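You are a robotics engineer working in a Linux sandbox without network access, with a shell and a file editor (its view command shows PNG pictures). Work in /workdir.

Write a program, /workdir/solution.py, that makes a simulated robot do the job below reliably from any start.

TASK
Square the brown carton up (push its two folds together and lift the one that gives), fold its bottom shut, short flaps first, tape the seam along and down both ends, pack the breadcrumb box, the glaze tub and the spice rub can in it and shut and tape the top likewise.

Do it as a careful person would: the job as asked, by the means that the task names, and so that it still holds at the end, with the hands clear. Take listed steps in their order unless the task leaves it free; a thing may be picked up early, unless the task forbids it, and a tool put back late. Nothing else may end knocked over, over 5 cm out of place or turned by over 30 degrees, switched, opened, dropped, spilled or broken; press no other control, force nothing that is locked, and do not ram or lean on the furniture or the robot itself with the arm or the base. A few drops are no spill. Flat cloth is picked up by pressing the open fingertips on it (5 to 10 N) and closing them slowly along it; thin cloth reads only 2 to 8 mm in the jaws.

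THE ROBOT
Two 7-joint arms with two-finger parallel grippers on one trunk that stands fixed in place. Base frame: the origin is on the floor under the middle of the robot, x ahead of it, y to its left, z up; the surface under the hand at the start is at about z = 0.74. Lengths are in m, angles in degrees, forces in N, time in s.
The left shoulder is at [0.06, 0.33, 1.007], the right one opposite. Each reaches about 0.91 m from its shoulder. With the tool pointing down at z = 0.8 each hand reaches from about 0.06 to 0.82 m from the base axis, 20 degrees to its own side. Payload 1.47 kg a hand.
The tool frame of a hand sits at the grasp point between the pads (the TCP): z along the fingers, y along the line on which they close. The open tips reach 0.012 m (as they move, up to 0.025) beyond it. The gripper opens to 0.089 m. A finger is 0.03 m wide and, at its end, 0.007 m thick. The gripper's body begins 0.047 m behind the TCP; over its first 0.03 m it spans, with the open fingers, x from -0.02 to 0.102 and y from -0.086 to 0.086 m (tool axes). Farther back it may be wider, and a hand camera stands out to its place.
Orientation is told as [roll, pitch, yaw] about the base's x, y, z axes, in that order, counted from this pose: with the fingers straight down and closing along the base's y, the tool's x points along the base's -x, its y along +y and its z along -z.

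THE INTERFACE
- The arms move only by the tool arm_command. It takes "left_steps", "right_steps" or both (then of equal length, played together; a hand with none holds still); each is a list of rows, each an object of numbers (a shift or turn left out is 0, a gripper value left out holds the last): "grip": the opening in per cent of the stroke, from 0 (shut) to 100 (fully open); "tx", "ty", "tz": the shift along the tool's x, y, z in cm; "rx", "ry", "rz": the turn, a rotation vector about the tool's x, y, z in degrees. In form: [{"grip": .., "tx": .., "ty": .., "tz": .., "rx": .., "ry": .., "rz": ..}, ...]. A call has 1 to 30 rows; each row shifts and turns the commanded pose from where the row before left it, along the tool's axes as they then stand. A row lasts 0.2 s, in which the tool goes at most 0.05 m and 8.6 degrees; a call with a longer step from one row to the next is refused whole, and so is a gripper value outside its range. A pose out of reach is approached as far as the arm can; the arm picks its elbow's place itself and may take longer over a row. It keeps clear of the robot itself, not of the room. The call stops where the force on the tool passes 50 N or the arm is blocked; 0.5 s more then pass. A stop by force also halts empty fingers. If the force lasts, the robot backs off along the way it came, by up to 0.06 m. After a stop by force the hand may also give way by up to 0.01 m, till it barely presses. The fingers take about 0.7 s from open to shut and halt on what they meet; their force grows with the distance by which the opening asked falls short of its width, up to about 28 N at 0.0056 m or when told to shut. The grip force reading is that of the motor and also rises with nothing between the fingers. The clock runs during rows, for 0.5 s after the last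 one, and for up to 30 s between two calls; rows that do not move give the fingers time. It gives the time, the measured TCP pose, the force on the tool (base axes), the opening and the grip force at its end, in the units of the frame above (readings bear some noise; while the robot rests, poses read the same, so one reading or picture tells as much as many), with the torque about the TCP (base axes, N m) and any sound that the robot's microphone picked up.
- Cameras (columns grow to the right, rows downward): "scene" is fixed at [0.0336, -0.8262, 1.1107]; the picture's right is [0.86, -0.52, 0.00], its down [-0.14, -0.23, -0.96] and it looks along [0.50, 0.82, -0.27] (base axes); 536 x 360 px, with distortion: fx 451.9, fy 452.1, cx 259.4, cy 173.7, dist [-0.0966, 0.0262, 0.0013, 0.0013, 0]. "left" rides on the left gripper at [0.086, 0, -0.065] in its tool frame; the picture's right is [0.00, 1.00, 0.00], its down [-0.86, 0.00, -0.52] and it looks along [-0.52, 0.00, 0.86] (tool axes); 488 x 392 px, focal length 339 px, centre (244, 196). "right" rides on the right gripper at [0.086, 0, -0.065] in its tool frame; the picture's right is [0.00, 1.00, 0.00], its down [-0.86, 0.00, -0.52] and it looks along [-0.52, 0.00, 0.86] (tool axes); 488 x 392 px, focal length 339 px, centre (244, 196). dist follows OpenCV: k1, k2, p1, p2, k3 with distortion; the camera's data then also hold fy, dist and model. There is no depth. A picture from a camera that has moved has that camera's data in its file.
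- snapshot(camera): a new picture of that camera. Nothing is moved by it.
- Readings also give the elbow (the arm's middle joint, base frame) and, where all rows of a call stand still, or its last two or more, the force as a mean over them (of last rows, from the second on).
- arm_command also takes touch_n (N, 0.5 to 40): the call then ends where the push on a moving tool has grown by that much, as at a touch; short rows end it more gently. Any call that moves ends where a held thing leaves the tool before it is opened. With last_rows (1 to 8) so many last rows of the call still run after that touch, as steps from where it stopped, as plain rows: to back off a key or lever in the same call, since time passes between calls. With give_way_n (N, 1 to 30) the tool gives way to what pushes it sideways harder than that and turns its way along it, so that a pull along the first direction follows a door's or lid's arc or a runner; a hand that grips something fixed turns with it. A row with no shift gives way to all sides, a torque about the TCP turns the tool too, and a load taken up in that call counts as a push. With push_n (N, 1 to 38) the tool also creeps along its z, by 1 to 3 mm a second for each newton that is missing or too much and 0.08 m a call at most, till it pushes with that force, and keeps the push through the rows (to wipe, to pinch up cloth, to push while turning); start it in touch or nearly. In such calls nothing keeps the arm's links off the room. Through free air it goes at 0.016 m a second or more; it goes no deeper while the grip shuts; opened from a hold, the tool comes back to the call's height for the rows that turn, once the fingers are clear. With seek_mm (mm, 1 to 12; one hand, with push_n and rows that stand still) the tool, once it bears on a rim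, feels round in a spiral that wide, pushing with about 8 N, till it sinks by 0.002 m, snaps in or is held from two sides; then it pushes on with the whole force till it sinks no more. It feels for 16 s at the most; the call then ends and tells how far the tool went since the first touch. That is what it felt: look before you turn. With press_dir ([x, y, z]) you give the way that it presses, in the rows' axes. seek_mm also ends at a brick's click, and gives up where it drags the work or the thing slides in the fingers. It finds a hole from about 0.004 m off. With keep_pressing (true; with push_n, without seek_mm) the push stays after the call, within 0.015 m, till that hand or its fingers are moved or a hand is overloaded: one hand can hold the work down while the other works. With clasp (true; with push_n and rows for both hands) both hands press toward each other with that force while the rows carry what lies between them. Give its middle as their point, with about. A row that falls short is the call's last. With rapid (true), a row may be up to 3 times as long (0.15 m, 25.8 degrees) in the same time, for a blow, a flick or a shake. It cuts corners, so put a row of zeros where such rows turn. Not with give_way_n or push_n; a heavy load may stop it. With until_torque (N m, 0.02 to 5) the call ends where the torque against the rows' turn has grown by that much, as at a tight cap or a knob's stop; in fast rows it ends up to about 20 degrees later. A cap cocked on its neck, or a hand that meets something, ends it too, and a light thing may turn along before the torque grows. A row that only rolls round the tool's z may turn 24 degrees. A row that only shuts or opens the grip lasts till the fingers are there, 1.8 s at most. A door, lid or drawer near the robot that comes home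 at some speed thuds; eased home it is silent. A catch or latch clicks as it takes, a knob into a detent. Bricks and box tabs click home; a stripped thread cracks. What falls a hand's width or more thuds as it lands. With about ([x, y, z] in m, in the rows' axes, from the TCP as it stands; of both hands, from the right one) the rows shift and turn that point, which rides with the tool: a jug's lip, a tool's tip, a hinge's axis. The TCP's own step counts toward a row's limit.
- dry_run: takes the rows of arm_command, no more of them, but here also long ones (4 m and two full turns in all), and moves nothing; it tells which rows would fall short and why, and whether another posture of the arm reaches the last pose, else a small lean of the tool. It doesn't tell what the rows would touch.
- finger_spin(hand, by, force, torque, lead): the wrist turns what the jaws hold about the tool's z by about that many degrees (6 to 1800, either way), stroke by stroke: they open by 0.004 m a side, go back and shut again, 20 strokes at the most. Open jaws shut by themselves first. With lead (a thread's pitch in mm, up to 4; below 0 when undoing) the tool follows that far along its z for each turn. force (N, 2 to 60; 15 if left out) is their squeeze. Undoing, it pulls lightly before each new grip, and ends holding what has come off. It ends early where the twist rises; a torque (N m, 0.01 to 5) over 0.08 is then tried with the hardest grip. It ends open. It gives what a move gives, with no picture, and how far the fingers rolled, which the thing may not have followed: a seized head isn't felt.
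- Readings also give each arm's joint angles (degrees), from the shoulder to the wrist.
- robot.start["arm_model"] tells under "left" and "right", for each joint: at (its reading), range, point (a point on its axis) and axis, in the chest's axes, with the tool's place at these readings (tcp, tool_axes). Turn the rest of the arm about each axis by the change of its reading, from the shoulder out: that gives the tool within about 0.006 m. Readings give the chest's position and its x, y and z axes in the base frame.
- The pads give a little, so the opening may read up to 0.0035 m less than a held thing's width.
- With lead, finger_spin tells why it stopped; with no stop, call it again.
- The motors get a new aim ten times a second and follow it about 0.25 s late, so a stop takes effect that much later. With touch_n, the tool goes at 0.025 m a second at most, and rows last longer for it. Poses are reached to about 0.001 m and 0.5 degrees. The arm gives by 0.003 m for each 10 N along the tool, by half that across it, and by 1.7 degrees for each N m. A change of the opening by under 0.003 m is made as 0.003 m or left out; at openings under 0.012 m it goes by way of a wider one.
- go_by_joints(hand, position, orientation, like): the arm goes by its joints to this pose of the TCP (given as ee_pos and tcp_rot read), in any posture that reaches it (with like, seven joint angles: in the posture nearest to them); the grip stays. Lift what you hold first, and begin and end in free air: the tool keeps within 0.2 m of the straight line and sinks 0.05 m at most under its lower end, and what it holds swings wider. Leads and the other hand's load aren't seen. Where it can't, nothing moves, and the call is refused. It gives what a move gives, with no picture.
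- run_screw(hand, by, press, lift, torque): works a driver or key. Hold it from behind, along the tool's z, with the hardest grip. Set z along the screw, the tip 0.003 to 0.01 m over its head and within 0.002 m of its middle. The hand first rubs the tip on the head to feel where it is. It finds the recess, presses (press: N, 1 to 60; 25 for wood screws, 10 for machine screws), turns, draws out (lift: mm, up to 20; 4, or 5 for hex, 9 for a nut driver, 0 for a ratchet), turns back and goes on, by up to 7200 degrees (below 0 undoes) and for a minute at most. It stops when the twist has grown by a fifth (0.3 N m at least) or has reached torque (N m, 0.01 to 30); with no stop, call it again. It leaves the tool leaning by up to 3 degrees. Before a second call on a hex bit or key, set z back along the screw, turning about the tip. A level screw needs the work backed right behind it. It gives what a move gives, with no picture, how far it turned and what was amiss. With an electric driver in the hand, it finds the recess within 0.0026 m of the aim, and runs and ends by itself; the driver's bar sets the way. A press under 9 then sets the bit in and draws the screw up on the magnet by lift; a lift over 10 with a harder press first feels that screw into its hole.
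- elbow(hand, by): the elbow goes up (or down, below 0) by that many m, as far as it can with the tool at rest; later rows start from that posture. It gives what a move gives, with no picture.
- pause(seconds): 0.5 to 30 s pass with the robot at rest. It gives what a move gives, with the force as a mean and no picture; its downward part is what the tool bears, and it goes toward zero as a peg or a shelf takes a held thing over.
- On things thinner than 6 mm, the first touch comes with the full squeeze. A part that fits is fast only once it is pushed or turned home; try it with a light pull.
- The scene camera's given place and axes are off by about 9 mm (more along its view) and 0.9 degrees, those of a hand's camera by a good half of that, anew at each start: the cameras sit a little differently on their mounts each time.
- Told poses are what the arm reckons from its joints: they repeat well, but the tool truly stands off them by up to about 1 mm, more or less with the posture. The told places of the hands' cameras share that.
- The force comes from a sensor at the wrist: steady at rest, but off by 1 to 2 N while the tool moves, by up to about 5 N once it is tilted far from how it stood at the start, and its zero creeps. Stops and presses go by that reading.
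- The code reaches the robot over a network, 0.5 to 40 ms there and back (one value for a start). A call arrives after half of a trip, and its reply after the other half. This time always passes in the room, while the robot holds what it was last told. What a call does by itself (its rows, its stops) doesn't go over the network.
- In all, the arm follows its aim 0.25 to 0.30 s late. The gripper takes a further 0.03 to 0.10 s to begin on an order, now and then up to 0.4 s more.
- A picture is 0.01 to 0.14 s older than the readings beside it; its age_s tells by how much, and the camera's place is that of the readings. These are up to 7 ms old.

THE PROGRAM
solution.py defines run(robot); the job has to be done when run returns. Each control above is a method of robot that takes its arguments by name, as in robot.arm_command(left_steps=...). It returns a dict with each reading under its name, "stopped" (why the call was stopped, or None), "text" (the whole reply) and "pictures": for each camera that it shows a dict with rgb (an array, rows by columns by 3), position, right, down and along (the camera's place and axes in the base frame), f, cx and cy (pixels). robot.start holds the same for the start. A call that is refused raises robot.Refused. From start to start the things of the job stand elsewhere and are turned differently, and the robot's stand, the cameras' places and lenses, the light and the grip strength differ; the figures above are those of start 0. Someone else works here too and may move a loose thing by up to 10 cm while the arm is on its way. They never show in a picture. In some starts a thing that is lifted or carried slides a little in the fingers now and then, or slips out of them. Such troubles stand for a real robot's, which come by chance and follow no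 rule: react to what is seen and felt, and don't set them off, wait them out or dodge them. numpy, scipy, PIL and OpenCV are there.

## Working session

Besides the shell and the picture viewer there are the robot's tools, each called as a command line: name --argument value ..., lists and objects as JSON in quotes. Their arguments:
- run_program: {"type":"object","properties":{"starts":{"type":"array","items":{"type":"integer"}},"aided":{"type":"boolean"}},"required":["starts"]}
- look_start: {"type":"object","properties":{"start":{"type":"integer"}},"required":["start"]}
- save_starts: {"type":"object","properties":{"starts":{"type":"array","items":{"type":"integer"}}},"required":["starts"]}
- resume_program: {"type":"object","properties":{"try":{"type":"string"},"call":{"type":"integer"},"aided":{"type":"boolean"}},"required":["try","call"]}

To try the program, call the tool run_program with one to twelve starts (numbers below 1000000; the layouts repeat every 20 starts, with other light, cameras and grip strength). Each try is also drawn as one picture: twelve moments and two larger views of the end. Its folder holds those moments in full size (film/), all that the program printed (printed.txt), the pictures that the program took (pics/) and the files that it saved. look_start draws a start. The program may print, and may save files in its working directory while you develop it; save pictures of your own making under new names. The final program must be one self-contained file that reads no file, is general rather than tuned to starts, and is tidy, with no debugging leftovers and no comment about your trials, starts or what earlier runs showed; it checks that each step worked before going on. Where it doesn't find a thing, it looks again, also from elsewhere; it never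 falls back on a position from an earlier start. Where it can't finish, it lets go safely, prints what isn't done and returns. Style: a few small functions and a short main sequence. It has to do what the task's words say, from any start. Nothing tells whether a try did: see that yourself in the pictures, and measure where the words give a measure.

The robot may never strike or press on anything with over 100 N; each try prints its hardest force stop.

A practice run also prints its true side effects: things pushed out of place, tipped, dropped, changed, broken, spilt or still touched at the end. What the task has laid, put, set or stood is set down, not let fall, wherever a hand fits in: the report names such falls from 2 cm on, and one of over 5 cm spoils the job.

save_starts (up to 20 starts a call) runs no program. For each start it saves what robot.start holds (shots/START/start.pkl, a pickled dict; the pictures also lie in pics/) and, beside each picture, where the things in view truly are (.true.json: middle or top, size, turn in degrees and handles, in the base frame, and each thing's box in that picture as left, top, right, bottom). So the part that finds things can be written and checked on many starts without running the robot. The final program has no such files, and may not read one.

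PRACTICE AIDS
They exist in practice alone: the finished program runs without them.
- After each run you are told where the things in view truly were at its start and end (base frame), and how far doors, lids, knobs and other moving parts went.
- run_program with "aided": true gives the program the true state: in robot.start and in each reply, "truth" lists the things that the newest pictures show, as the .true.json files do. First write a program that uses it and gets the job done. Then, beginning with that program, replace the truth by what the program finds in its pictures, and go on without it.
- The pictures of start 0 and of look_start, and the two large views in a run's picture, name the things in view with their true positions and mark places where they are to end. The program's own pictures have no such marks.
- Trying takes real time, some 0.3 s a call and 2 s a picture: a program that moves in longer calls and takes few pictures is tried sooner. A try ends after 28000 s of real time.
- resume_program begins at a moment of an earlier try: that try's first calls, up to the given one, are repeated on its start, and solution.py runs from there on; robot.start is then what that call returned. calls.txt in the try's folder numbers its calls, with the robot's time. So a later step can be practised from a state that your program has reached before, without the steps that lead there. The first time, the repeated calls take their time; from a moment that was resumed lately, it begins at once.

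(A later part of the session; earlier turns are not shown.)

```bash
cd /workdir && ls . src dev && cat src/1_base.py src/2_arms.py
```

```text
.:
dev
pics
runs
shots
solution.py
src
start0
tmp

dev:
cal_test.py
cam.py
col_test.py
e1.py
e10.py
e11.py
e12.py
e13.py
e14.py
e15.py
e16.py
e17.py
e18.py
e2.py
e3.py
e4.py
e5.py
e6.py
e7.py
e8.py
e9.py
fit_test.py
fold.py
gun.py
insp.py
kin.py
last.sh
layouts.py
lib0.py
mk.sh
plan0.py
scan1.py
sheet.py
t_survey.py

src:
1_base.py
2_arms.py
3_camera.py
4_vision.py
6_paths.py
"""Squares a flat carton, tapes its bottom, packs three goods in it and tapes its top."""
import itertools
from typing import NamedTuple

import cv2
import numpy as np
from scipy.optimize import least_squares, minimize
from scipy.spatial.transform import Rotation

X, Y, Z = np.eye(3)
HANDS = ("left", "right")
SIDE = {"left": 1, "right": -1}
TOOL_DOWN = np.diag([-1.0, 1.0, -1.0])
TABLE = 0.74
CRUISE = 1.08           # height at which the hands pass over everything
TIP = 0.0244            # reach of the shut fingertips beyond the TCP
FINGER = 0.015          # half the width of a finger


class Trouble(Exception):
    """A step did not work out."""


class Slipped(Trouble):
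    """A carried thing left the fingers."""


# ---------------------------------------------------------------- geometry

def vec(*values):
    return np.array(values, float)


def unit(v):
    return v / np.linalg.norm(v)


def turn(axis, degrees):
    return Rotation.from_rotvec(unit(axis) * degrees, degrees=True).as_matrix()


def toward(a, b, degrees):
    """The direction a, swung by an angle toward the direction b across it."""
    return a * np.cos(np.radians(degrees)) + b * np.sin(np.radians(degrees))


def frame(z, x):
    """Tool axes with the fingers along z and the camera on the side of x."""
    z = unit(z)
    x = unit(x - z * (x @ z))
    return np.column_stack([x, np.cross(z, x), z])


def ramp(value, start, end):
    return float(np.clip((value - start) / (end - start), 0, 1))


class Pose(NamedTuple):
    p: np.ndarray
    R: np.ndarray

    def moved(self, shift):
        return Pose(self.p + shift, self.R)

    def at_height(self, z):
        return Pose(vec(*self.p[:2], z), self.R)

    def turn_to(self, other):
        return Rotation.from_matrix(self.R.T @ other.R).as_rotvec(degrees=True)

    def blend(self, other, k):
        part = Rotation.from_rotvec(self.turn_to(other) * k, degrees=True).as_matrix()
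        return Pose(self.p + (other.p - self.p) * k, self.R @ part)

    def steps_to(self, other, step, degrees=8):
        return max(1, int(np.ceil(max(np.linalg.norm(other.p - self.p) / step,
                                      np.linalg.norm(self.turn_to(other)) / degrees))))

    def line_to(self, other, count):
        return [self.blend(other, (i + 1) / count) for i in range(count)]


def tool_at(point, R, offset):
    """The pose that puts a point given in the tool frame at a place."""
    return Pose(point - R @ offset, R)


# ---------------------------------------------------------------- arms

class Arm:
    """Kinematics of one arm, used to pick a posture that suits a whole path."""

    def __init__(self, start, hand):
        model, chest = start["arm_model"][hand], np.array(start["chest position"])
        self.side = SIDE[hand]
        self.zero = np.array(model["at"])
        self.low, self.high = np.array(model["range"]).T
        self.points = np.array(model["point"]) + chest
        self.axes = [unit(np.array(axis)) for axis in model["axis"]]
        self.skews = [np.cross(np.eye(3), axis) for axis in self.axes]
        self.tool = Pose(np.array(model["tcp"]) + chest,
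                         Rotation.from_matrix(np.array(model["tool_axes"]).T).as_matrix())

    def forward(self, joints):
        """The tool's pose, and a point on each joint's axis with its direction."""
        R, shift, points, axes = np.eye(3), np.zeros(3), [], []
        for axis, point, skew, angle in zip(self.axes, self.points, self.skews, np.radians(joints - self.zero)):
            points.append(R @ point + shift)
            axes.append(R @ axis)
            part = np.eye(3) + np.sin(angle) * skew + (1 - np.cos(angle)) * skew @ skew
            shift, R = shift + R @ (point - part @ point), R @ part
        return Pose(R @ self.tool.p + shift, R @ self.tool.R), np.array(points), np.array(axes)

    def solve(self, goal, joints, rounds):
        """The joints that the arm would settle in at a pose, or None."""
        for _ in range(rounds):
            pose, points, axes = self.forward(joints)
            error = np.r_[goal.p - pose.p, 0.3 * pose.R @ np.radians(pose.turn_to(goal))]
            if np.linalg.norm(error) < 3e-4:
                return joints
            J = np.vstack([np.cross(axes, pose.p - points).T, 0.3 * axes.T])
            change = J.T @ np.linalg.solve(J @ J.T + 1e-5 * np.eye(6), error)
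            joints = np.clip(joints + np.degrees(change) * min(1, 0.4 / np.abs(change).max()), self.low, self.high)
        return None

    def strain(self, joints):
        """Grows near joint limits and a straight wrist, and with an elbow that is low, in or out."""
        _, points, axes = self.forward(joints)
        margin = np.minimum(joints - self.low, self.high - joints)
        excess = [*(22 - margin) / 7, (35 - joints[3]) / 10, (28 - joints[5]) / 8, (abs(joints[2]) - 70) / 20,
                  (1.2 - points[3][2]) / 0.1, (0.2 - self.side * points[3][1]) / 0.06,
                  ((points[3] + 0.1 * axes[3])[1] - 0.39) / 0.015]
        return float(np.sum(np.maximum(excess, 0) ** 2))

    def path_strain(self, joints, path):
        worst = self.strain(joints)
        for a, b in zip(path, path[1:]):
            for pose in a.line_to(b, a.steps_to(b, 0.06, 15)):
                joints = self.solve(pose, joints, 10)
                if joints is None:
                    return np.inf
                worst = max(worst, self.strain(joints))
        return worst

    def legs(self, start, end):
        """Postures that lead from one to another while the tool stays near the straight line."""
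        a, b, middle = (self.forward(joints)[0].p for joints in (start, end, (start + end) / 2))
        count = int(np.sqrt(np.linalg.norm(middle - (a + b) / 2) / 0.05)) + 1
        legs = []
        for k in np.arange(1, count) / count:
            joints = start + (end - start) * k
            for _ in range(6):
                pose, points, axes = self.forward(joints)
                J = np.cross(axes, pose.p - points).T
                joints = joints + 0.7 * np.degrees(np.linalg.pinv(J) @ (a + (b - a) * k - pose.p))
            legs.append(joints)
        return legs + [end]

    def swing_strain(self, start, end):
        stops = [start] + self.legs(start, end)
        on_way = stops[1:-1] + [(a + b) / 2 for a, b in zip(stops, stops[1:])]
        return max(0, max(map(self.strain, on_way)) - self.strain(start)) / 2 + np.abs(end - start).max() / 400

    def postures(self, path, now):
        """Postures at a path's first pose as (strain, joints), the easiest first."""
        dx, dy, _ = path[0].p - self.points[0]
        heading = -self.side * np.degrees(np.arctan2(dy, dx))
        seeds = [now] + [vec(heading - swivel, 15, swivel, 120, 0, 60, roll)
                         for swivel in (-50, -20, 0, 25, 55) for roll in (-110, 0, 110)]
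        found = []
        for joints in (self.solve(path[0], seed, 40) for seed in seeds):
            if joints is not None and all(np.abs(joints - other).max() > 6 for _, other in found):
                found.append((self.path_strain(joints, path) + self.swing_strain(now, joints), joints))
        return sorted(found, key=lambda item: item[0])


class Hands:
    """Both hands: keeps the last readings and turns paths of poses into rows."""

    def __init__(self, robot):
        self.robot = robot
        self.arms = {hand: Arm(robot.start, hand) for hand in HANDS}
        self.reading = robot.start
        self.aim = {hand: self.pose(hand) for hand in HANDS}
        self.carrying = set()
        self.sounds = ""

    def pose(self, hand):
        R = Rotation.from_euler("xyz", self.reading[hand + "_tcp_rot"], degrees=True).as_matrix()
        return Pose(np.array(self.reading[hand + "_ee_pos"]), R @ TOOL_DOWN)

    def force(self, hand):
        return np.array(self.reading[hand + "_wrist_force"])

    def width(self, hand):
        return self.reading[hand + "_grip_width"]

    def joints(self, hand):
        return np.array(self.reading[hand + "_joint angles"])

    def note(self, reply):
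        self.reading = reply
        self.sounds += " ".join(line for line in reply["text"].splitlines() if line.startswith("heard"))
        if reply["stopped"]:
            self.aim = {hand: self.pose(hand) for hand in HANDS}
        return reply["stopped"] or ""

    def rows(self, hand, poses, grip):
        rows = []
        for a, b in zip([self.aim[hand]] + poses, poses):
            values = np.r_[100 * a.R.T @ (b.p - a.p), a.turn_to(b)]
            rows.append(dict(zip(("tx", "ty", "tz", "rx", "ry", "rz"), map(float, values))))
            if grip is not None:
                rows[-1]["grip"] = float(grip)
        return rows

    def sample(self, paths, step):
        """Cuts paths into rows, so that the hands reach their waypoints together."""
        poses = {hand: [self.aim[hand]] for hand in paths}
        for i in range(max(map(len, paths.values()))):
            goals = {hand: path[min(i, len(path) - 1)] for hand, path in paths.items()}
            count = max(poses[hand][-1].steps_to(goal, step) for hand, goal in goals.items())
            for hand, goal in goals.items():
                poses[hand] += poses[hand][-1].line_to(goal, count)
        return {hand: path[1:] for hand, path in poses.items()}

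    def move(self, paths, step=0.045, grip=None, **options):
        """Follows {hand: waypoints}; tells whether an asked-for touch ended the move."""
        todo = self.sample(paths, step)
        while any(todo.values()):
            steps = {hand + "_steps": self.rows(hand, poses[:30], grip) for hand, poses in todo.items()}
            stop = self.note(self.robot.arm_command(**steps, **options))
            if not stop:
                self.aim.update({hand: poses[:30][-1] for hand, poses in todo.items()})
                todo = {hand: poses[30:] for hand, poses in todo.items()}
                self.check_arrival(paths)
            elif "as much as was asked" in stop:
                return True
            elif "held thing left" not in stop:
                raise Trouble(f"the arm was stopped: {stop}")
            elif self.carrying & set(paths):
                self.carrying -= set(paths)
                raise Slipped("a thing slipped out of the fingers")
            else:
                gaps = [[self.aim[hand].steps_to(pose, 0.001, 0.5) for pose in poses[:30]] for hand, poses in todo.items()]
                done = int(np.argmin(np.sum(gaps, axis=0)))
                todo = self.sample({hand: poses[done:] for hand, poses in todo.items()}, step * 1.05)
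        return False

    def check_arrival(self, hands):
        for hand in hands:
            if self.pose(hand).steps_to(self.aim[hand], 0.02, 8) > 1:
                self.aim[hand] = self.pose(hand)
                raise Trouble(f"the {hand} hand fell short of its aim")

    def shift(self, hand, by, **options):
        return self.move({hand: [self.aim[hand].moved(by)]}, **options)

    def grip(self, hand, opening):
        self.move({hand: [self.aim[hand]]}, grip=opening)

    def rest(self):
        self.note(self.robot.pause(seconds=0.5))

    def withdraw(self, hands=HANDS, grip=None):
        """Takes hands straight up and over to their own sides."""
        paths = {hand: [self.aim[hand].at_height(max(CRUISE, self.aim[hand].p[2])), aside(hand, self.aim[hand])]
                 for hand in hands}
        paths = {hand: path for hand, path in paths.items()
                 if grip is not None or np.linalg.norm(path[-1].p - self.aim[hand].p) > 0.01}
        if paths:
            self.move(paths, grip=grip)

    def swing(self, hand, path):
        """Goes by the joints to a path's first pose, in the posture that suits the whole path."""
        arm = self.arms[hand]
        for strain, joints in arm.postures(path, self.joints(hand))[:4]:
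            if strain > 15:
                break
            try:
                for leg in arm.legs(self.joints(hand), joints):
                    self.go_by_joints(hand, arm.forward(leg)[0], leg)
                return
            except self.robot.Refused:
                continue
        raise Trouble(f"the {hand} arm has no posture for its next path")

    def go_by_joints(self, hand, pose, joints):
        angles = Rotation.from_matrix(pose.R @ TOOL_DOWN).as_euler("xyz", degrees=True)
        stop = self.note(self.robot.go_by_joints(hand=hand, position=pose.p.tolist(),
                                                 orientation=angles.tolist(), like=joints.tolist()))
        self.aim[hand] = self.pose(hand)
        if stop:
            raise Trouble(f"the arm was stopped: {stop}")

    def ready(self, paths, grip=None):
        """Brings hands from above to the first poses of their paths."""
        self.withdraw(paths)
        lead = {hand: [aside(hand, path[0]), path[0].at_height(max(CRUISE, path[0].p[2]))]
                for hand, path in paths.items()}
        for hand, path in paths.items():
            self.swing(hand, lead[hand] + path)
        self.move({hand: [lead[hand][1], path[0]] for hand, path in paths.items()}, grip=grip)


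def aside(hand, pose):
    """The nearest pose at cruising height that leaves the middle to the other hand."""
    y = max(pose.p[1], 0.1) if hand == "left" else min(pose.p[1], -0.25)
    return Pose(vec(pose.p[0], y, max(CRUISE, pose.p[2])), pose.R)
```

```bash
cd /workdir && cat src/3_camera.py src/4_vision.py
```

```text
# ---------------------------------------------------------------- cameras

CAMERA_PLACE = vec(0.086, 0, -0.065)
CAMERA_AXES = np.column_stack([Y, unit(vec(-0.8566, 0, -0.516)), unit(vec(-0.516, 0, 0.8566))])


def eye_pose(eye, target, heading):
    """The tool pose whose camera looks from eye at target, the picture's top toward a heading."""
    along, up = unit(target - eye), toward(X, Y, heading)
    down = -unit(up - along * (up @ along))
    return tool_at(eye, np.column_stack([np.cross(down, along), down, along]) @ CAMERA_AXES.T, CAMERA_PLACE)


class View:
    """A hand camera's picture, with the camera's place corrected for its mount."""

    def __init__(self, hand, picture, mount):
        self.hand, self.picture = hand, picture
        self.rgb = np.asarray(picture["rgb"])
        self.f, self.centre = picture["f"], vec(picture["cx"], picture["cy"])
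        self.masks = {}
        self.remount(mount)

    def remount(self, mount):
        told = np.array([self.picture[key] for key in ("right", "down", "along")])
        self.position = self.picture["position"] + mount[:3] @ told
        self.axes = Rotation.from_rotvec(mount[3:]).as_matrix().T @ told

    def project(self, points):
        local = (points - self.position) @ self.axes.T
        return self.f * local[..., :2] / np.maximum(local[..., 2:], 0.02) + self.centre - 0.5

    def rays(self, pixels):
        flat = (np.asarray(pixels) + 0.5 - self.centre) / self.f
        return np.column_stack([flat, np.ones(len(flat))]) @ self.axes

    def on_level(self, pixels, z):
        rays = self.rays(pixels)
        return self.position + rays * ((z - self.position[2]) / np.minimum(rays[:, 2], -0.05))[:, None]


def match_features(views):
    """Pixels that show the same spot, for every pair of views."""
    sift, matcher = cv2.SIFT_create(contrastThreshold=0.02), cv2.BFMatcher()
    found = []
    for view in views:
        grey = cv2.cvtColor(view.rgb, cv2.COLOR_RGB2GRAY)
        points, marks = sift.detectAndCompute(cv2.normalize(grey, None, 0, 255, cv2.NORM_MINMAX), None)
        if len(points) > 10:
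            found.append((view, np.array([point.pt for point in points]) - 0.25, marks))
    pairs = []
    for (a, spots_a, marks_a), (b, spots_b, marks_b) in itertools.combinations(found, 2):
        good = [m for m, n in matcher.knnMatch(marks_a, marks_b, k=2) if m.distance < 0.75 * n.distance]
        if len(good) > 8 and np.linalg.norm(a.position - b.position) > 0.04:
            pairs.append((a, b, spots_a[[m.queryIdx for m in good]], spots_b[[m.trainIdx for m in good]]))
    return pairs


def triangulate(a, b, pixels_a, pixels_b):
    """Where the rays of two views meet, and by how many pixels they miss each other."""
    u, v, base = a.rays(pixels_a), b.rays(pixels_b), b.position - a.position
    normal = np.cross(u, v)
    size = np.maximum(np.linalg.norm(normal, axis=1), 1e-6)
    s = np.sum(np.cross(base, v) * normal, axis=1) / size ** 2
    t = np.sum(np.cross(base, u) * normal, axis=1) / size ** 2
    miss = a.f * (normal @ base) / size / np.hypot(s, t)
    return (a.position + u * s[:, None] + b.position + v * t[:, None]) / 2, miss


def calibrate(views):
    """Finds how each camera sits on its mount; also gives the spots that the views agree on."""
    spread = np.tile([0.005, 0.005, 0.012, 0.01, 0.01, 0.01], 2)

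    def misses(values, pairs):
        for view in views:
            view.remount((values * spread).reshape(2, 6)[HANDS.index(view.hand)])
        return np.concatenate([triangulate(*pair)[1] / 0.3 for pair in pairs] + [values])

    def sound(pair, limit):
        points, miss = triangulate(*pair)
        keep = (np.abs(miss) < limit) & (points[:, 2] > TABLE - 0.06) & (points[:, 2] < TABLE + 0.3)
        return (*pair[:2], pair[2][keep], pair[3][keep])

    values, pairs = np.zeros(12), match_features(views)
    for limit in (25, 4, 1.2):
        kept = [sound(pair, limit) for pair in pairs]
        values = least_squares(misses, values, args=(kept,), loss="soft_l1").x
        misses(values, kept)
    for hand in HANDS:
        if sum(len(pair[2]) for pair in kept if hand in (pair[0].hand, pair[1].hand)) < 40:
            raise Trouble(f"the {hand} camera saw too little to be calibrated")
    return dict(zip(HANDS, (values * spread).reshape(2, 6))), np.vstack([triangulate(*pair)[0] for pair in kept])


# ---------------------------------------------------------------- shapes and finding them

HALF_LONG, HALF_WIDE = 0.109, 0.0788        # outer faces of the squared carton
LONG_HINGE, SHORT_HINGE = 0.051, 0.047      # the flaps' creases, from the middle of the walls
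FLAP, CARD = 0.076, 0.0035
OPEN, SHUT = (0, 0), (90, 90)               # angles of the short and the long flaps of one end


class Shape(NamedTuple):
    """How a thing looks: its colour and convex solids, heights counted from the floor."""
    name: str
    colour: str
    solids: list


class Place(NamedTuple):
    x: float
    y: float
    heading: float

    @property
    def along(self):
        return toward(X, Y, self.heading)

    @property
    def across(self):
        return toward(X, Y, self.heading + 90)

    def point(self, along=0.0, across=0.0, z=0.0):
        return vec(self.x, self.y, z) + along * self.along + across * self.across

    def distance(self, other):
        """How far a point 0.1 m from the middle moves between two places, at most."""
        return np.hypot(self.x - other.x, self.y - other.y) + 0.1 * np.radians(abs(self.heading - other.heading))


def block(xs, ys, zs):
    return np.array(list(itertools.product(xs, ys, zs)), float)


def drum(x, y, radius, zs):
    return np.array([vec(x, y, z) + radius * toward(X, Y, angle) for z in zs for angle in range(0, 360, 15)])


def carton_shape(upper, lower, height, stance=np.eye(3), shear=0):
    """The squared carton: its flaps' angles at both ends, the height of its middle and how it is tipped."""
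    solids = []
    walls = ((X, HALF_LONG, 0.075, SHORT_HINGE), (Y, HALF_WIDE, 0.107, LONG_HINGE))
    for (kind, (axis, half, width, hinge)), side in itertools.product(enumerate(walls), (1, -1)):
        out = side * axis
        along, middle = np.cross(Z, out), out * (half - CARD / 2)
        card = (-CARD / 2, CARD / 2)
        solids.append(middle + block((-width, width), card, (-hinge, hinge)) @ [along, out, Z])
        for end, angle in ((Z, upper[kind]), (-Z, lower[kind])):
            axes = [along, toward(out, end, angle), toward(end, -out, angle)]
            solids.append(middle + end * hinge + block((0.003 - width, width - 0.003), card, (0, FLAP)) @ axes)
    skew = np.eye(3) + np.tan(np.radians(shear)) * np.outer(X, Y)
    return Shape("carton", "brown", [solid @ (stance @ skew).T + Z * height for solid in solids])


FLAT_CARTON = Shape("flat carton", "brown", [block((-0.181, 0.181), (-0.05, 0.05), (TABLE, TABLE + 0.008)),
                                             block((-0.178, 0.178), (-0.126, 0.126), (TABLE, TABLE + 0.009))])
GUN = Shape("tape gun", "red", [block((-0.153, -0.02), (-0.028, -0.006), (TABLE + 0.015, TABLE + 0.043)),
                                drum(0.04, 0.0095, 0.036, (TABLE + 0.054,))])
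BOX = Shape("breadcrumb box", "yellow", [block((-0.0475, 0.0475), (-0.026, 0.026), (TABLE, TABLE + 0.04))])
TUB = Shape("glaze tub", "red", [drum(0, 0, 0.027, (TABLE, TABLE + 0.043))])
CAN = Shape("spice rub can", "green", [drum(0, 0, 0.026, (TABLE, TABLE + 0.036))])


def tints(view):
    """Red over green and green over blue as logarithms, zero for grey, and the brightness."""
    picture = cv2.GaussianBlur(view.rgb.astype(np.float32), (0, 0), 0.8) + 4
    red, green, blue = np.log(picture).transpose(2, 0, 1)
    a, b, light = red - green, green - blue, picture.mean(axis=2)
    grey = (light > 70) & (light < 245) & (np.abs(a - 0.02) < 0.12) & (np.abs(b - 0.06) < 0.14)
    if grey.mean() < 0.02:
        return a, b, light
    return a - np.median(a[grey]), b - np.median(b[grey]), light


def blobs(mask, least):
    outlines = cv2.findContours(mask.astype(np.uint8), cv2.RETR_EXTERNAL, cv2.CHAIN_APPROX_SIMPLE)[0]
    return [outline for outline in outlines if cv2.contourArea(outline) > least]


def colour_map(view, colour):
    """1 where a view shows the colour, -1 where it does not and 0 where the hand's own fingers hide it."""
    if colour not in view.masks:
        a, b, light = tints(view)
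        if colour == "brown":
            mask = (a + b > 0.22) & (a > 0.04) & (a - b < 0.25) & (b - a < 0.33) & (light > 22)
        else:
            tinted = {"red": (a > 0.3) & (a - b > 0.28), "green": (a < -0.11) & (b > -0.03),
                      "yellow": (b > 0.2) & (b - a > 0.2)}[colour] & (light > 35)
            mask = np.zeros(light.shape, np.uint8)
            for outline in blobs(cv2.morphologyEx(tinted.astype(np.uint8), cv2.MORPH_CLOSE, np.ones((5, 5))), 40):
                solid = cv2.contourArea(outline) > 0.5 * cv2.contourArea(cv2.convexHull(outline))
                cv2.fillPoly(mask, [cv2.convexHull(outline) if solid or colour != "red" else outline], 1)
        _, parts = cv2.connectedComponents(((light < 80) & (mask == 0)).astype(np.uint8))
        fingers = np.isin(parts, parts[-1][parts[-1] > 0])
        fingers[:len(parts) // 2] = False
        fingers = cv2.dilate(fingers.astype(np.uint8), np.ones((5, 5)))
        view.masks[colour] = cv2.GaussianBlur(np.float32(np.where(fingers, 0, 2.0 * mask - 1)), (0, 0), 1.5)
    return view.masks[colour]


def silhouette(view, shape, place):
    canvas = np.zeros(view.rgb.shape[:2], np.uint8)
    axes = np.array([place.along, place.across, Z])
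    for solid in shape.solids:
        corners = view.project(solid @ axes + place.point())
        cv2.fillConvexPoly(canvas, cv2.convexHull(np.int32(corners * 16)), 1, shift=4)
    return canvas


def overlap(views, shape, place):
    return sum(float(np.vdot(colour_map(view, shape.colour), silhouette(view, shape, place))) for view in views)


def likeness(views, shape, place):
    """Near 1 where the shape's silhouette is filled with its colour and the rim round it is not."""
    inside, rim = [], []
    for view in views:
        colours, mask = colour_map(view, shape.colour), silhouette(view, shape, place)
        near, far = (cv2.dilate(mask, np.ones((size, size))) for size in (5, 15))
        inside.append(colours[mask > 0])
        rim.append(-colours[far > near])
    means = [part.sum() / (np.abs(part).sum() + 100) for part in map(np.concatenate, (inside, rim))]
    return sum(means) / 2


def refine(views, shape, guess):
    scale = vec(0.01, 0.01, 4)
    result = minimize(lambda d: -overlap(views, shape, Place(*(guess + d * scale))), np.zeros(3), method="Nelder-Mead",
                      options=dict(initial_simplex=np.vstack([np.zeros(3), np.eye(3)]), xatol=0.03, fatol=np.inf))
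    return Place(*(guess + result.x * scale))


def guesses(views, shape, headings):
    """Places that put the shape's middle on a blob of its colour, turned the way that covers most."""
    middle = np.mean([solid.mean(axis=0) for solid in shape.solids], axis=0)
    size = np.prod(np.sort(np.ptp(np.vstack(shape.solids), axis=0))[1:])
    spots = []
    for view in views:
        least = 0.08 * size * (view.f / (view.position[2] - middle[2] + 0.1)) ** 2
        for outline in blobs(colour_map(view, shape.colour) > 0.5, least):
            moments = cv2.moments(outline)
            spot = view.on_level([vec(moments["m10"], moments["m01"]) / moments["m00"]], middle[2])[0]
            if 0.15 < spot[0] < 0.85 and abs(spot[1]) < 0.65 and all(np.linalg.norm(spot - s) > 0.025 for s in spots):
                spots.append(spot)
    return [max((Place(*(spot - turn(Z, heading) @ middle)[:2], heading) for heading in headings),
                key=lambda place: overlap(views, shape, place)) for spot in spots]


def best_fit(views, shape, starts, allowed=lambda place: True):
    """The place that explains the views best, as (likeness, place)."""
    places = [refine(views, shape, refine(views, shape, start)) for start in starts]
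    return max([(likeness(views, shape, place), place) for place in places if allowed(place)], default=(0, None))
```

```bash
cd /workdir && cat src/6_paths.py && cat dev/scan1.py && cat dev/t_survey.py dev/mk.sh
```

```text
# ---------------------------------------------------------------- paths of the hands

LONG_WALL, SHORT_WALL = 0.21, 0.15                  # from crease to crease
ON_FLAPS = TABLE + LONG_HINGE + FLAP - 0.001        # height of the walls' middle, standing on open flaps
ON_BOTTOM = TABLE + LONG_HINGE + CARD / 2           # the same on the shut bottom
GUN_GRIP = vec(-0.036, -0.017, TABLE + 0.029)       # where the handle is held, in the gun's frame
ROLLER = vec(0.177, 0.034, 0)                       # the roller's axis in the frame of the holding tool
ROLLER_RADIUS = 0.012


def pinch_poses(place, angle, slope, gap):
    """Shut fingertips on the two folds, with the walls at an angle and the lower long wall sloping."""
    u = place.along
    down = toward(u, -Z, slope)
    diagonal = LONG_WALL * down + SHORT_WALL * toward(down, toward(Z, u, slope), angle)
    left = place.point(z=TABLE + 0.005 + LONG_WALL * np.sin(np.radians(slope))) - u * (diagonal @ u) / 2
    out = unit(diagonal) * (gap + 0.001 + 0.0025 * ramp(angle, 0, 90))
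    tilts = max(0, angle - slope - 48), -slope / 6
    poses = {}
    for hand, fold, tilt in zip(HANDS, (left - out, left + diagonal + out), tilts):
        touch = vec(0, 0.007 * SIDE[hand], TIP - 0.0035 - 0.004 * ramp(angle, 0, 3) * (hand == "right"))
        poses[hand] = tool_at(fold, frame(toward(-Z, u, tilt), place.across), touch)
    return poses


def squaring_paths(start, end, gap):
    """Opens the flat carton between its folds, bends it past square and lays it on a long wall."""
    def level(angle):
        opposite, beside = SHORT_WALL * toward(Y, X, angle)[:2]
        return max(0, np.degrees(np.arctan2(opposite, LONG_WALL + beside)) - 5)

    states = [(angle, level(angle)) for angle in [1, 3, 5, 7, *range(10, 134, 3)]]
    turning = np.array([states[-1], (124, 26), (114, 11), (106, 6), (95, 6), (84, 6)])
    states += [tuple(a + (b - a) * k) for a, b in zip(turning, turning[1:]) for k in np.linspace(0.2, 1, 5)]
    poses, peak = [], 0
    for angle, slope in states:
        peak = max(peak, angle)
        share = vec(ramp(peak, 10, 70), ramp(peak, 50, 130), ramp(peak, 50, 120))
        poses.append(pinch_poses(Place(*(start + np.subtract(end, start) * share)), angle, slope, gap))
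    return by_hand(poses)


def by_hand(poses):
    return {hand: [pose[hand] for pose in poses] for hand in poses[0]}


def tipping(start, end, heights, reach, lift, count=16):
    """Rigid motions (shift, rotation) that tip the carton's near end up while it goes from place to place.

    Both places point away from the robot with their across; reach holds the half sizes along it and upward.
    """
    motions = []
    for k in np.linspace(0, 1, count):
        late = ramp(k, 0.25, 1)
        place = Place(*(start + np.subtract(end, start) * vec(k, k, late)))
        z = TABLE + toward(Y, X, 90 * k)[:2] @ reach + lift
        motions.append(Pose(place.point(z=z), turn(Z, place.heading) @ turn(X, -90 * k)))
    return [motions[0].at_height(heights[0])] + motions + [motions[-1].at_height(heights[1])]


def carried(motions, grasp):
    """The poses of a hand that rides with a body, grasp being its pose at the first motion."""
    first = motions[0]
    offset, R = first.R.T @ (grasp.p - first.p), first.R.T @ grasp.R
    return [Pose(motion.p + motion.R @ offset, motion.R @ R) for motion in motions]


def flap_grasp(edge, place, pitch):
    """Fingers astride an upright flap's free edge, coming from the robot's side."""
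    return Pose(edge + place.across * 0.008, frame(toward(-Z, place.across, pitch), place.across + Z))


def clasp_grasp(middle, place, hand, pitch, lean, gap):
    """Two fingertips against a long wall."""
    inward = place.along * SIDE[hand]
    R = frame(toward(toward(-Z, place.across, pitch), inward, lean), -inward)
    return tool_at(middle - inward * (HALF_WIDE + gap), R, vec(-FINGER, 0, 0.019))


def fold_pose(hinge, inward, angle, radius, lean, camera=-1, face=1):
    """A shut fingertip on a flap's outer (face 1) or inner face, the camera inward (1) or outward."""
    R = frame(toward(-Z, inward, lean), camera * inward)
    normal = face * toward(-inward, Z, angle)
    tip = hinge + radius * toward(Z, inward, angle) + normal * (0.002 + FINGER * abs(R[:, 0] @ normal))
    return tool_at(tip, R, vec(0, 0, TIP))


def sweep(start, end, step=6):
    return np.linspace(start, end, int(abs(end - start) / step) + 2)


def short_flap_paths(place, height, peak):
    paths = {}
    for hand in HANDS:
        inward = place.along * SIDE[hand]
        hinge = place.point(z=height + SHORT_HINGE) - inward * (HALF_LONG - CARD / 2)
        paths[hand] = [fold_pose(hinge, inward, angle, 0.052, 22, camera=-SIDE[hand])
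                       for angle in [*sweep(-20, peak), *sweep(peak - 10, 70, 15)]]
    return paths


def long_flap_path(place, height, hand, angles, lean, face=1):
    inward = place.across * SIDE[hand]
    hinge = place.point(z=height + LONG_HINGE) - inward * (HALF_WIDE - CARD / 2)
    radii = np.interp(angles, [0, 45], [0.066, 0.052]) if face > 0 else np.full(len(angles), 0.052)
    return [fold_pose(hinge, inward, angle, radius, lean, face=face) for angle, radius in zip(angles, radii)]


def gun_pose(place, along, z, elevation):
    """Holds the gun over the seam with its roller at a spot and the handle raised from the way it goes."""
    R = frame(np.cross(place.along, Z), -toward(place.along, Z, elevation))
    return tool_at(place.point(along, z=z), R, ROLLER)

import pickle,time,sys
for f in ('1_base','2_arms','3_camera','4_vision','6_paths'): exec(open(f'/workdir/src/{f}.py').read())
s=pickle.load(open('/workdir/shots/0/start.pkl','rb')); A={h:Arm(s,h) for h in HANDS}
A['left'].swing_strain=A['right'].swing_strain=lambda a,b:0
def cost(h,path):
    path=[aside(h,path[0]),path[0].at_height(max(CRUISE,path[0].p[2]))]+path
    r=A[h].postures(path,vec(0,-20,0,120,0,60,0)); return r[0][0] if r else np.inf
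def tape_path(P,top,gun,b0=95):
    R=frame(-Z,gun.along); g=Pose(gun.point(*GUN_GRIP),R); w=HALF_LONG+ROLLER_RADIUS
    mid=[gun_pose(P,-.08,top+.06,80).moved(P.across*.2),gun_pose(P,-w-.015,top+.06,b0)]
    W=[(-w-.015,-.055,b0),(-w+.01,-.055,b0),(-w,0,b0),(-.1,.012,92),(-.03,.012,85),(.1,.012,48),(w+.007,-.014,45),(w-.01,-.06,45),(w,-.06,58),(w+.03,-.06,58),(w+.03,.05,58)]
    return [g,g.at_height(1)]+mid+[gun_pose(P,x,top+z,b) for x,z,b in W]
if __name__=='__main__':
  for hd in (185,192,200,208):
    for cy in (-.06,-.11,-.16):
        o=f'hd {hd} cy {cy}:'
        for cx in (.40,.45,.50):
            P=Place(cx,cy,hd); c=[]
            for top in (.9188,.845):
                path=tape_path(P,top,Place(.5,-.44,10)); c.append(cost('right',path))
            e=path[-4].p+path[-4].R@vec(-.117,0,0)
            o+='   %5.1f %5.1f d=%.2f'%(*c,np.hypot(e[0]-.06,e[1]+.33))
        print(o,flush=True)

import pickle
from PIL import Image
def eye_pose(eye, target, up):
    along = unit(target - eye); down = -unit(up - along * (up @ along))
    mount = np.column_stack([Y, unit(vec(-0.8566, 0, -0.516)), unit(vec(-0.516, 0, 0.8566))])
    return tool_at(eye, np.column_stack([np.cross(down, along), down, along]) @ mount.T, vec(0.086, 0, -0.065))
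SURVEY = {"left": [((0.45, 0.12, 1.25), (0.62, -0.05), -80), ((0.42, 0.16, 1.25), (0.46, 0.14), 0), ((0.45, 0.22, 1.2), (0.58, -0.08), 60)],
          "right": [((0.45, -0.26, 1.25), (0.62, -0.15), 80), ((0.42, -0.30, 1.25), (0.46, -0.28), 0), ((0.45, -0.36, 1.2), (0.58, -0.1), -60)]}
def run(robot):
    H = Hands(robot); out = [(h, robot.start['pictures'][h]) for h in HANDS]; T = {t['name']: t for t in robot.start['truth']}
    def snap(h):
        r = robot.snapshot(camera=h); out.append((h, r['pictures'][h])); T.update({t['name']: t for t in r['truth']})
        poses.append(H.pose(h))
    poses = [H.pose(h) for h in HANDS]
    H.withdraw()
    for h in HANDS:
        for eye, target, up in SURVEY[h]:
            P = eye_pose(vec(*eye), vec(*target, TABLE), toward(X, Y, up))
            H.swing(h, [P]); print(h, P.p.round(3), H.joints(h), H.reading['t']); snap(h)
        H.withdraw()
    pickle.dump((out, [tuple(p) for p in poses], T), open('survey.pkl', 'wb'))
    if abs(T['brown carton']['centre'][0] - .43) < .002 and abs(T['brown carton']['yaw'] + 90) < .5:
        out.clear(); poses.clear()
        H.swing('right', [Pose(vec(.45, -.25, 1.1), frame(-Z, Y))])
        H.swing('left', [eye_pose(vec(.45, .03, 1.25), vec(.45, -.25, 1.13), Z)])
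        for g in (0, 62, 100):
            H.grip('right', g); snap('left'); poses.append(H.pose('right')); print(H.width('right'))
        pickle.dump((out, [tuple(p) for p in poses]), open('profile.pkl', 'wb'))
#!/bin/bash
cd /workdir; cat "$@" > solution.py; python3 -c "import ast;ast.parse(open('solution.py').read())"
```

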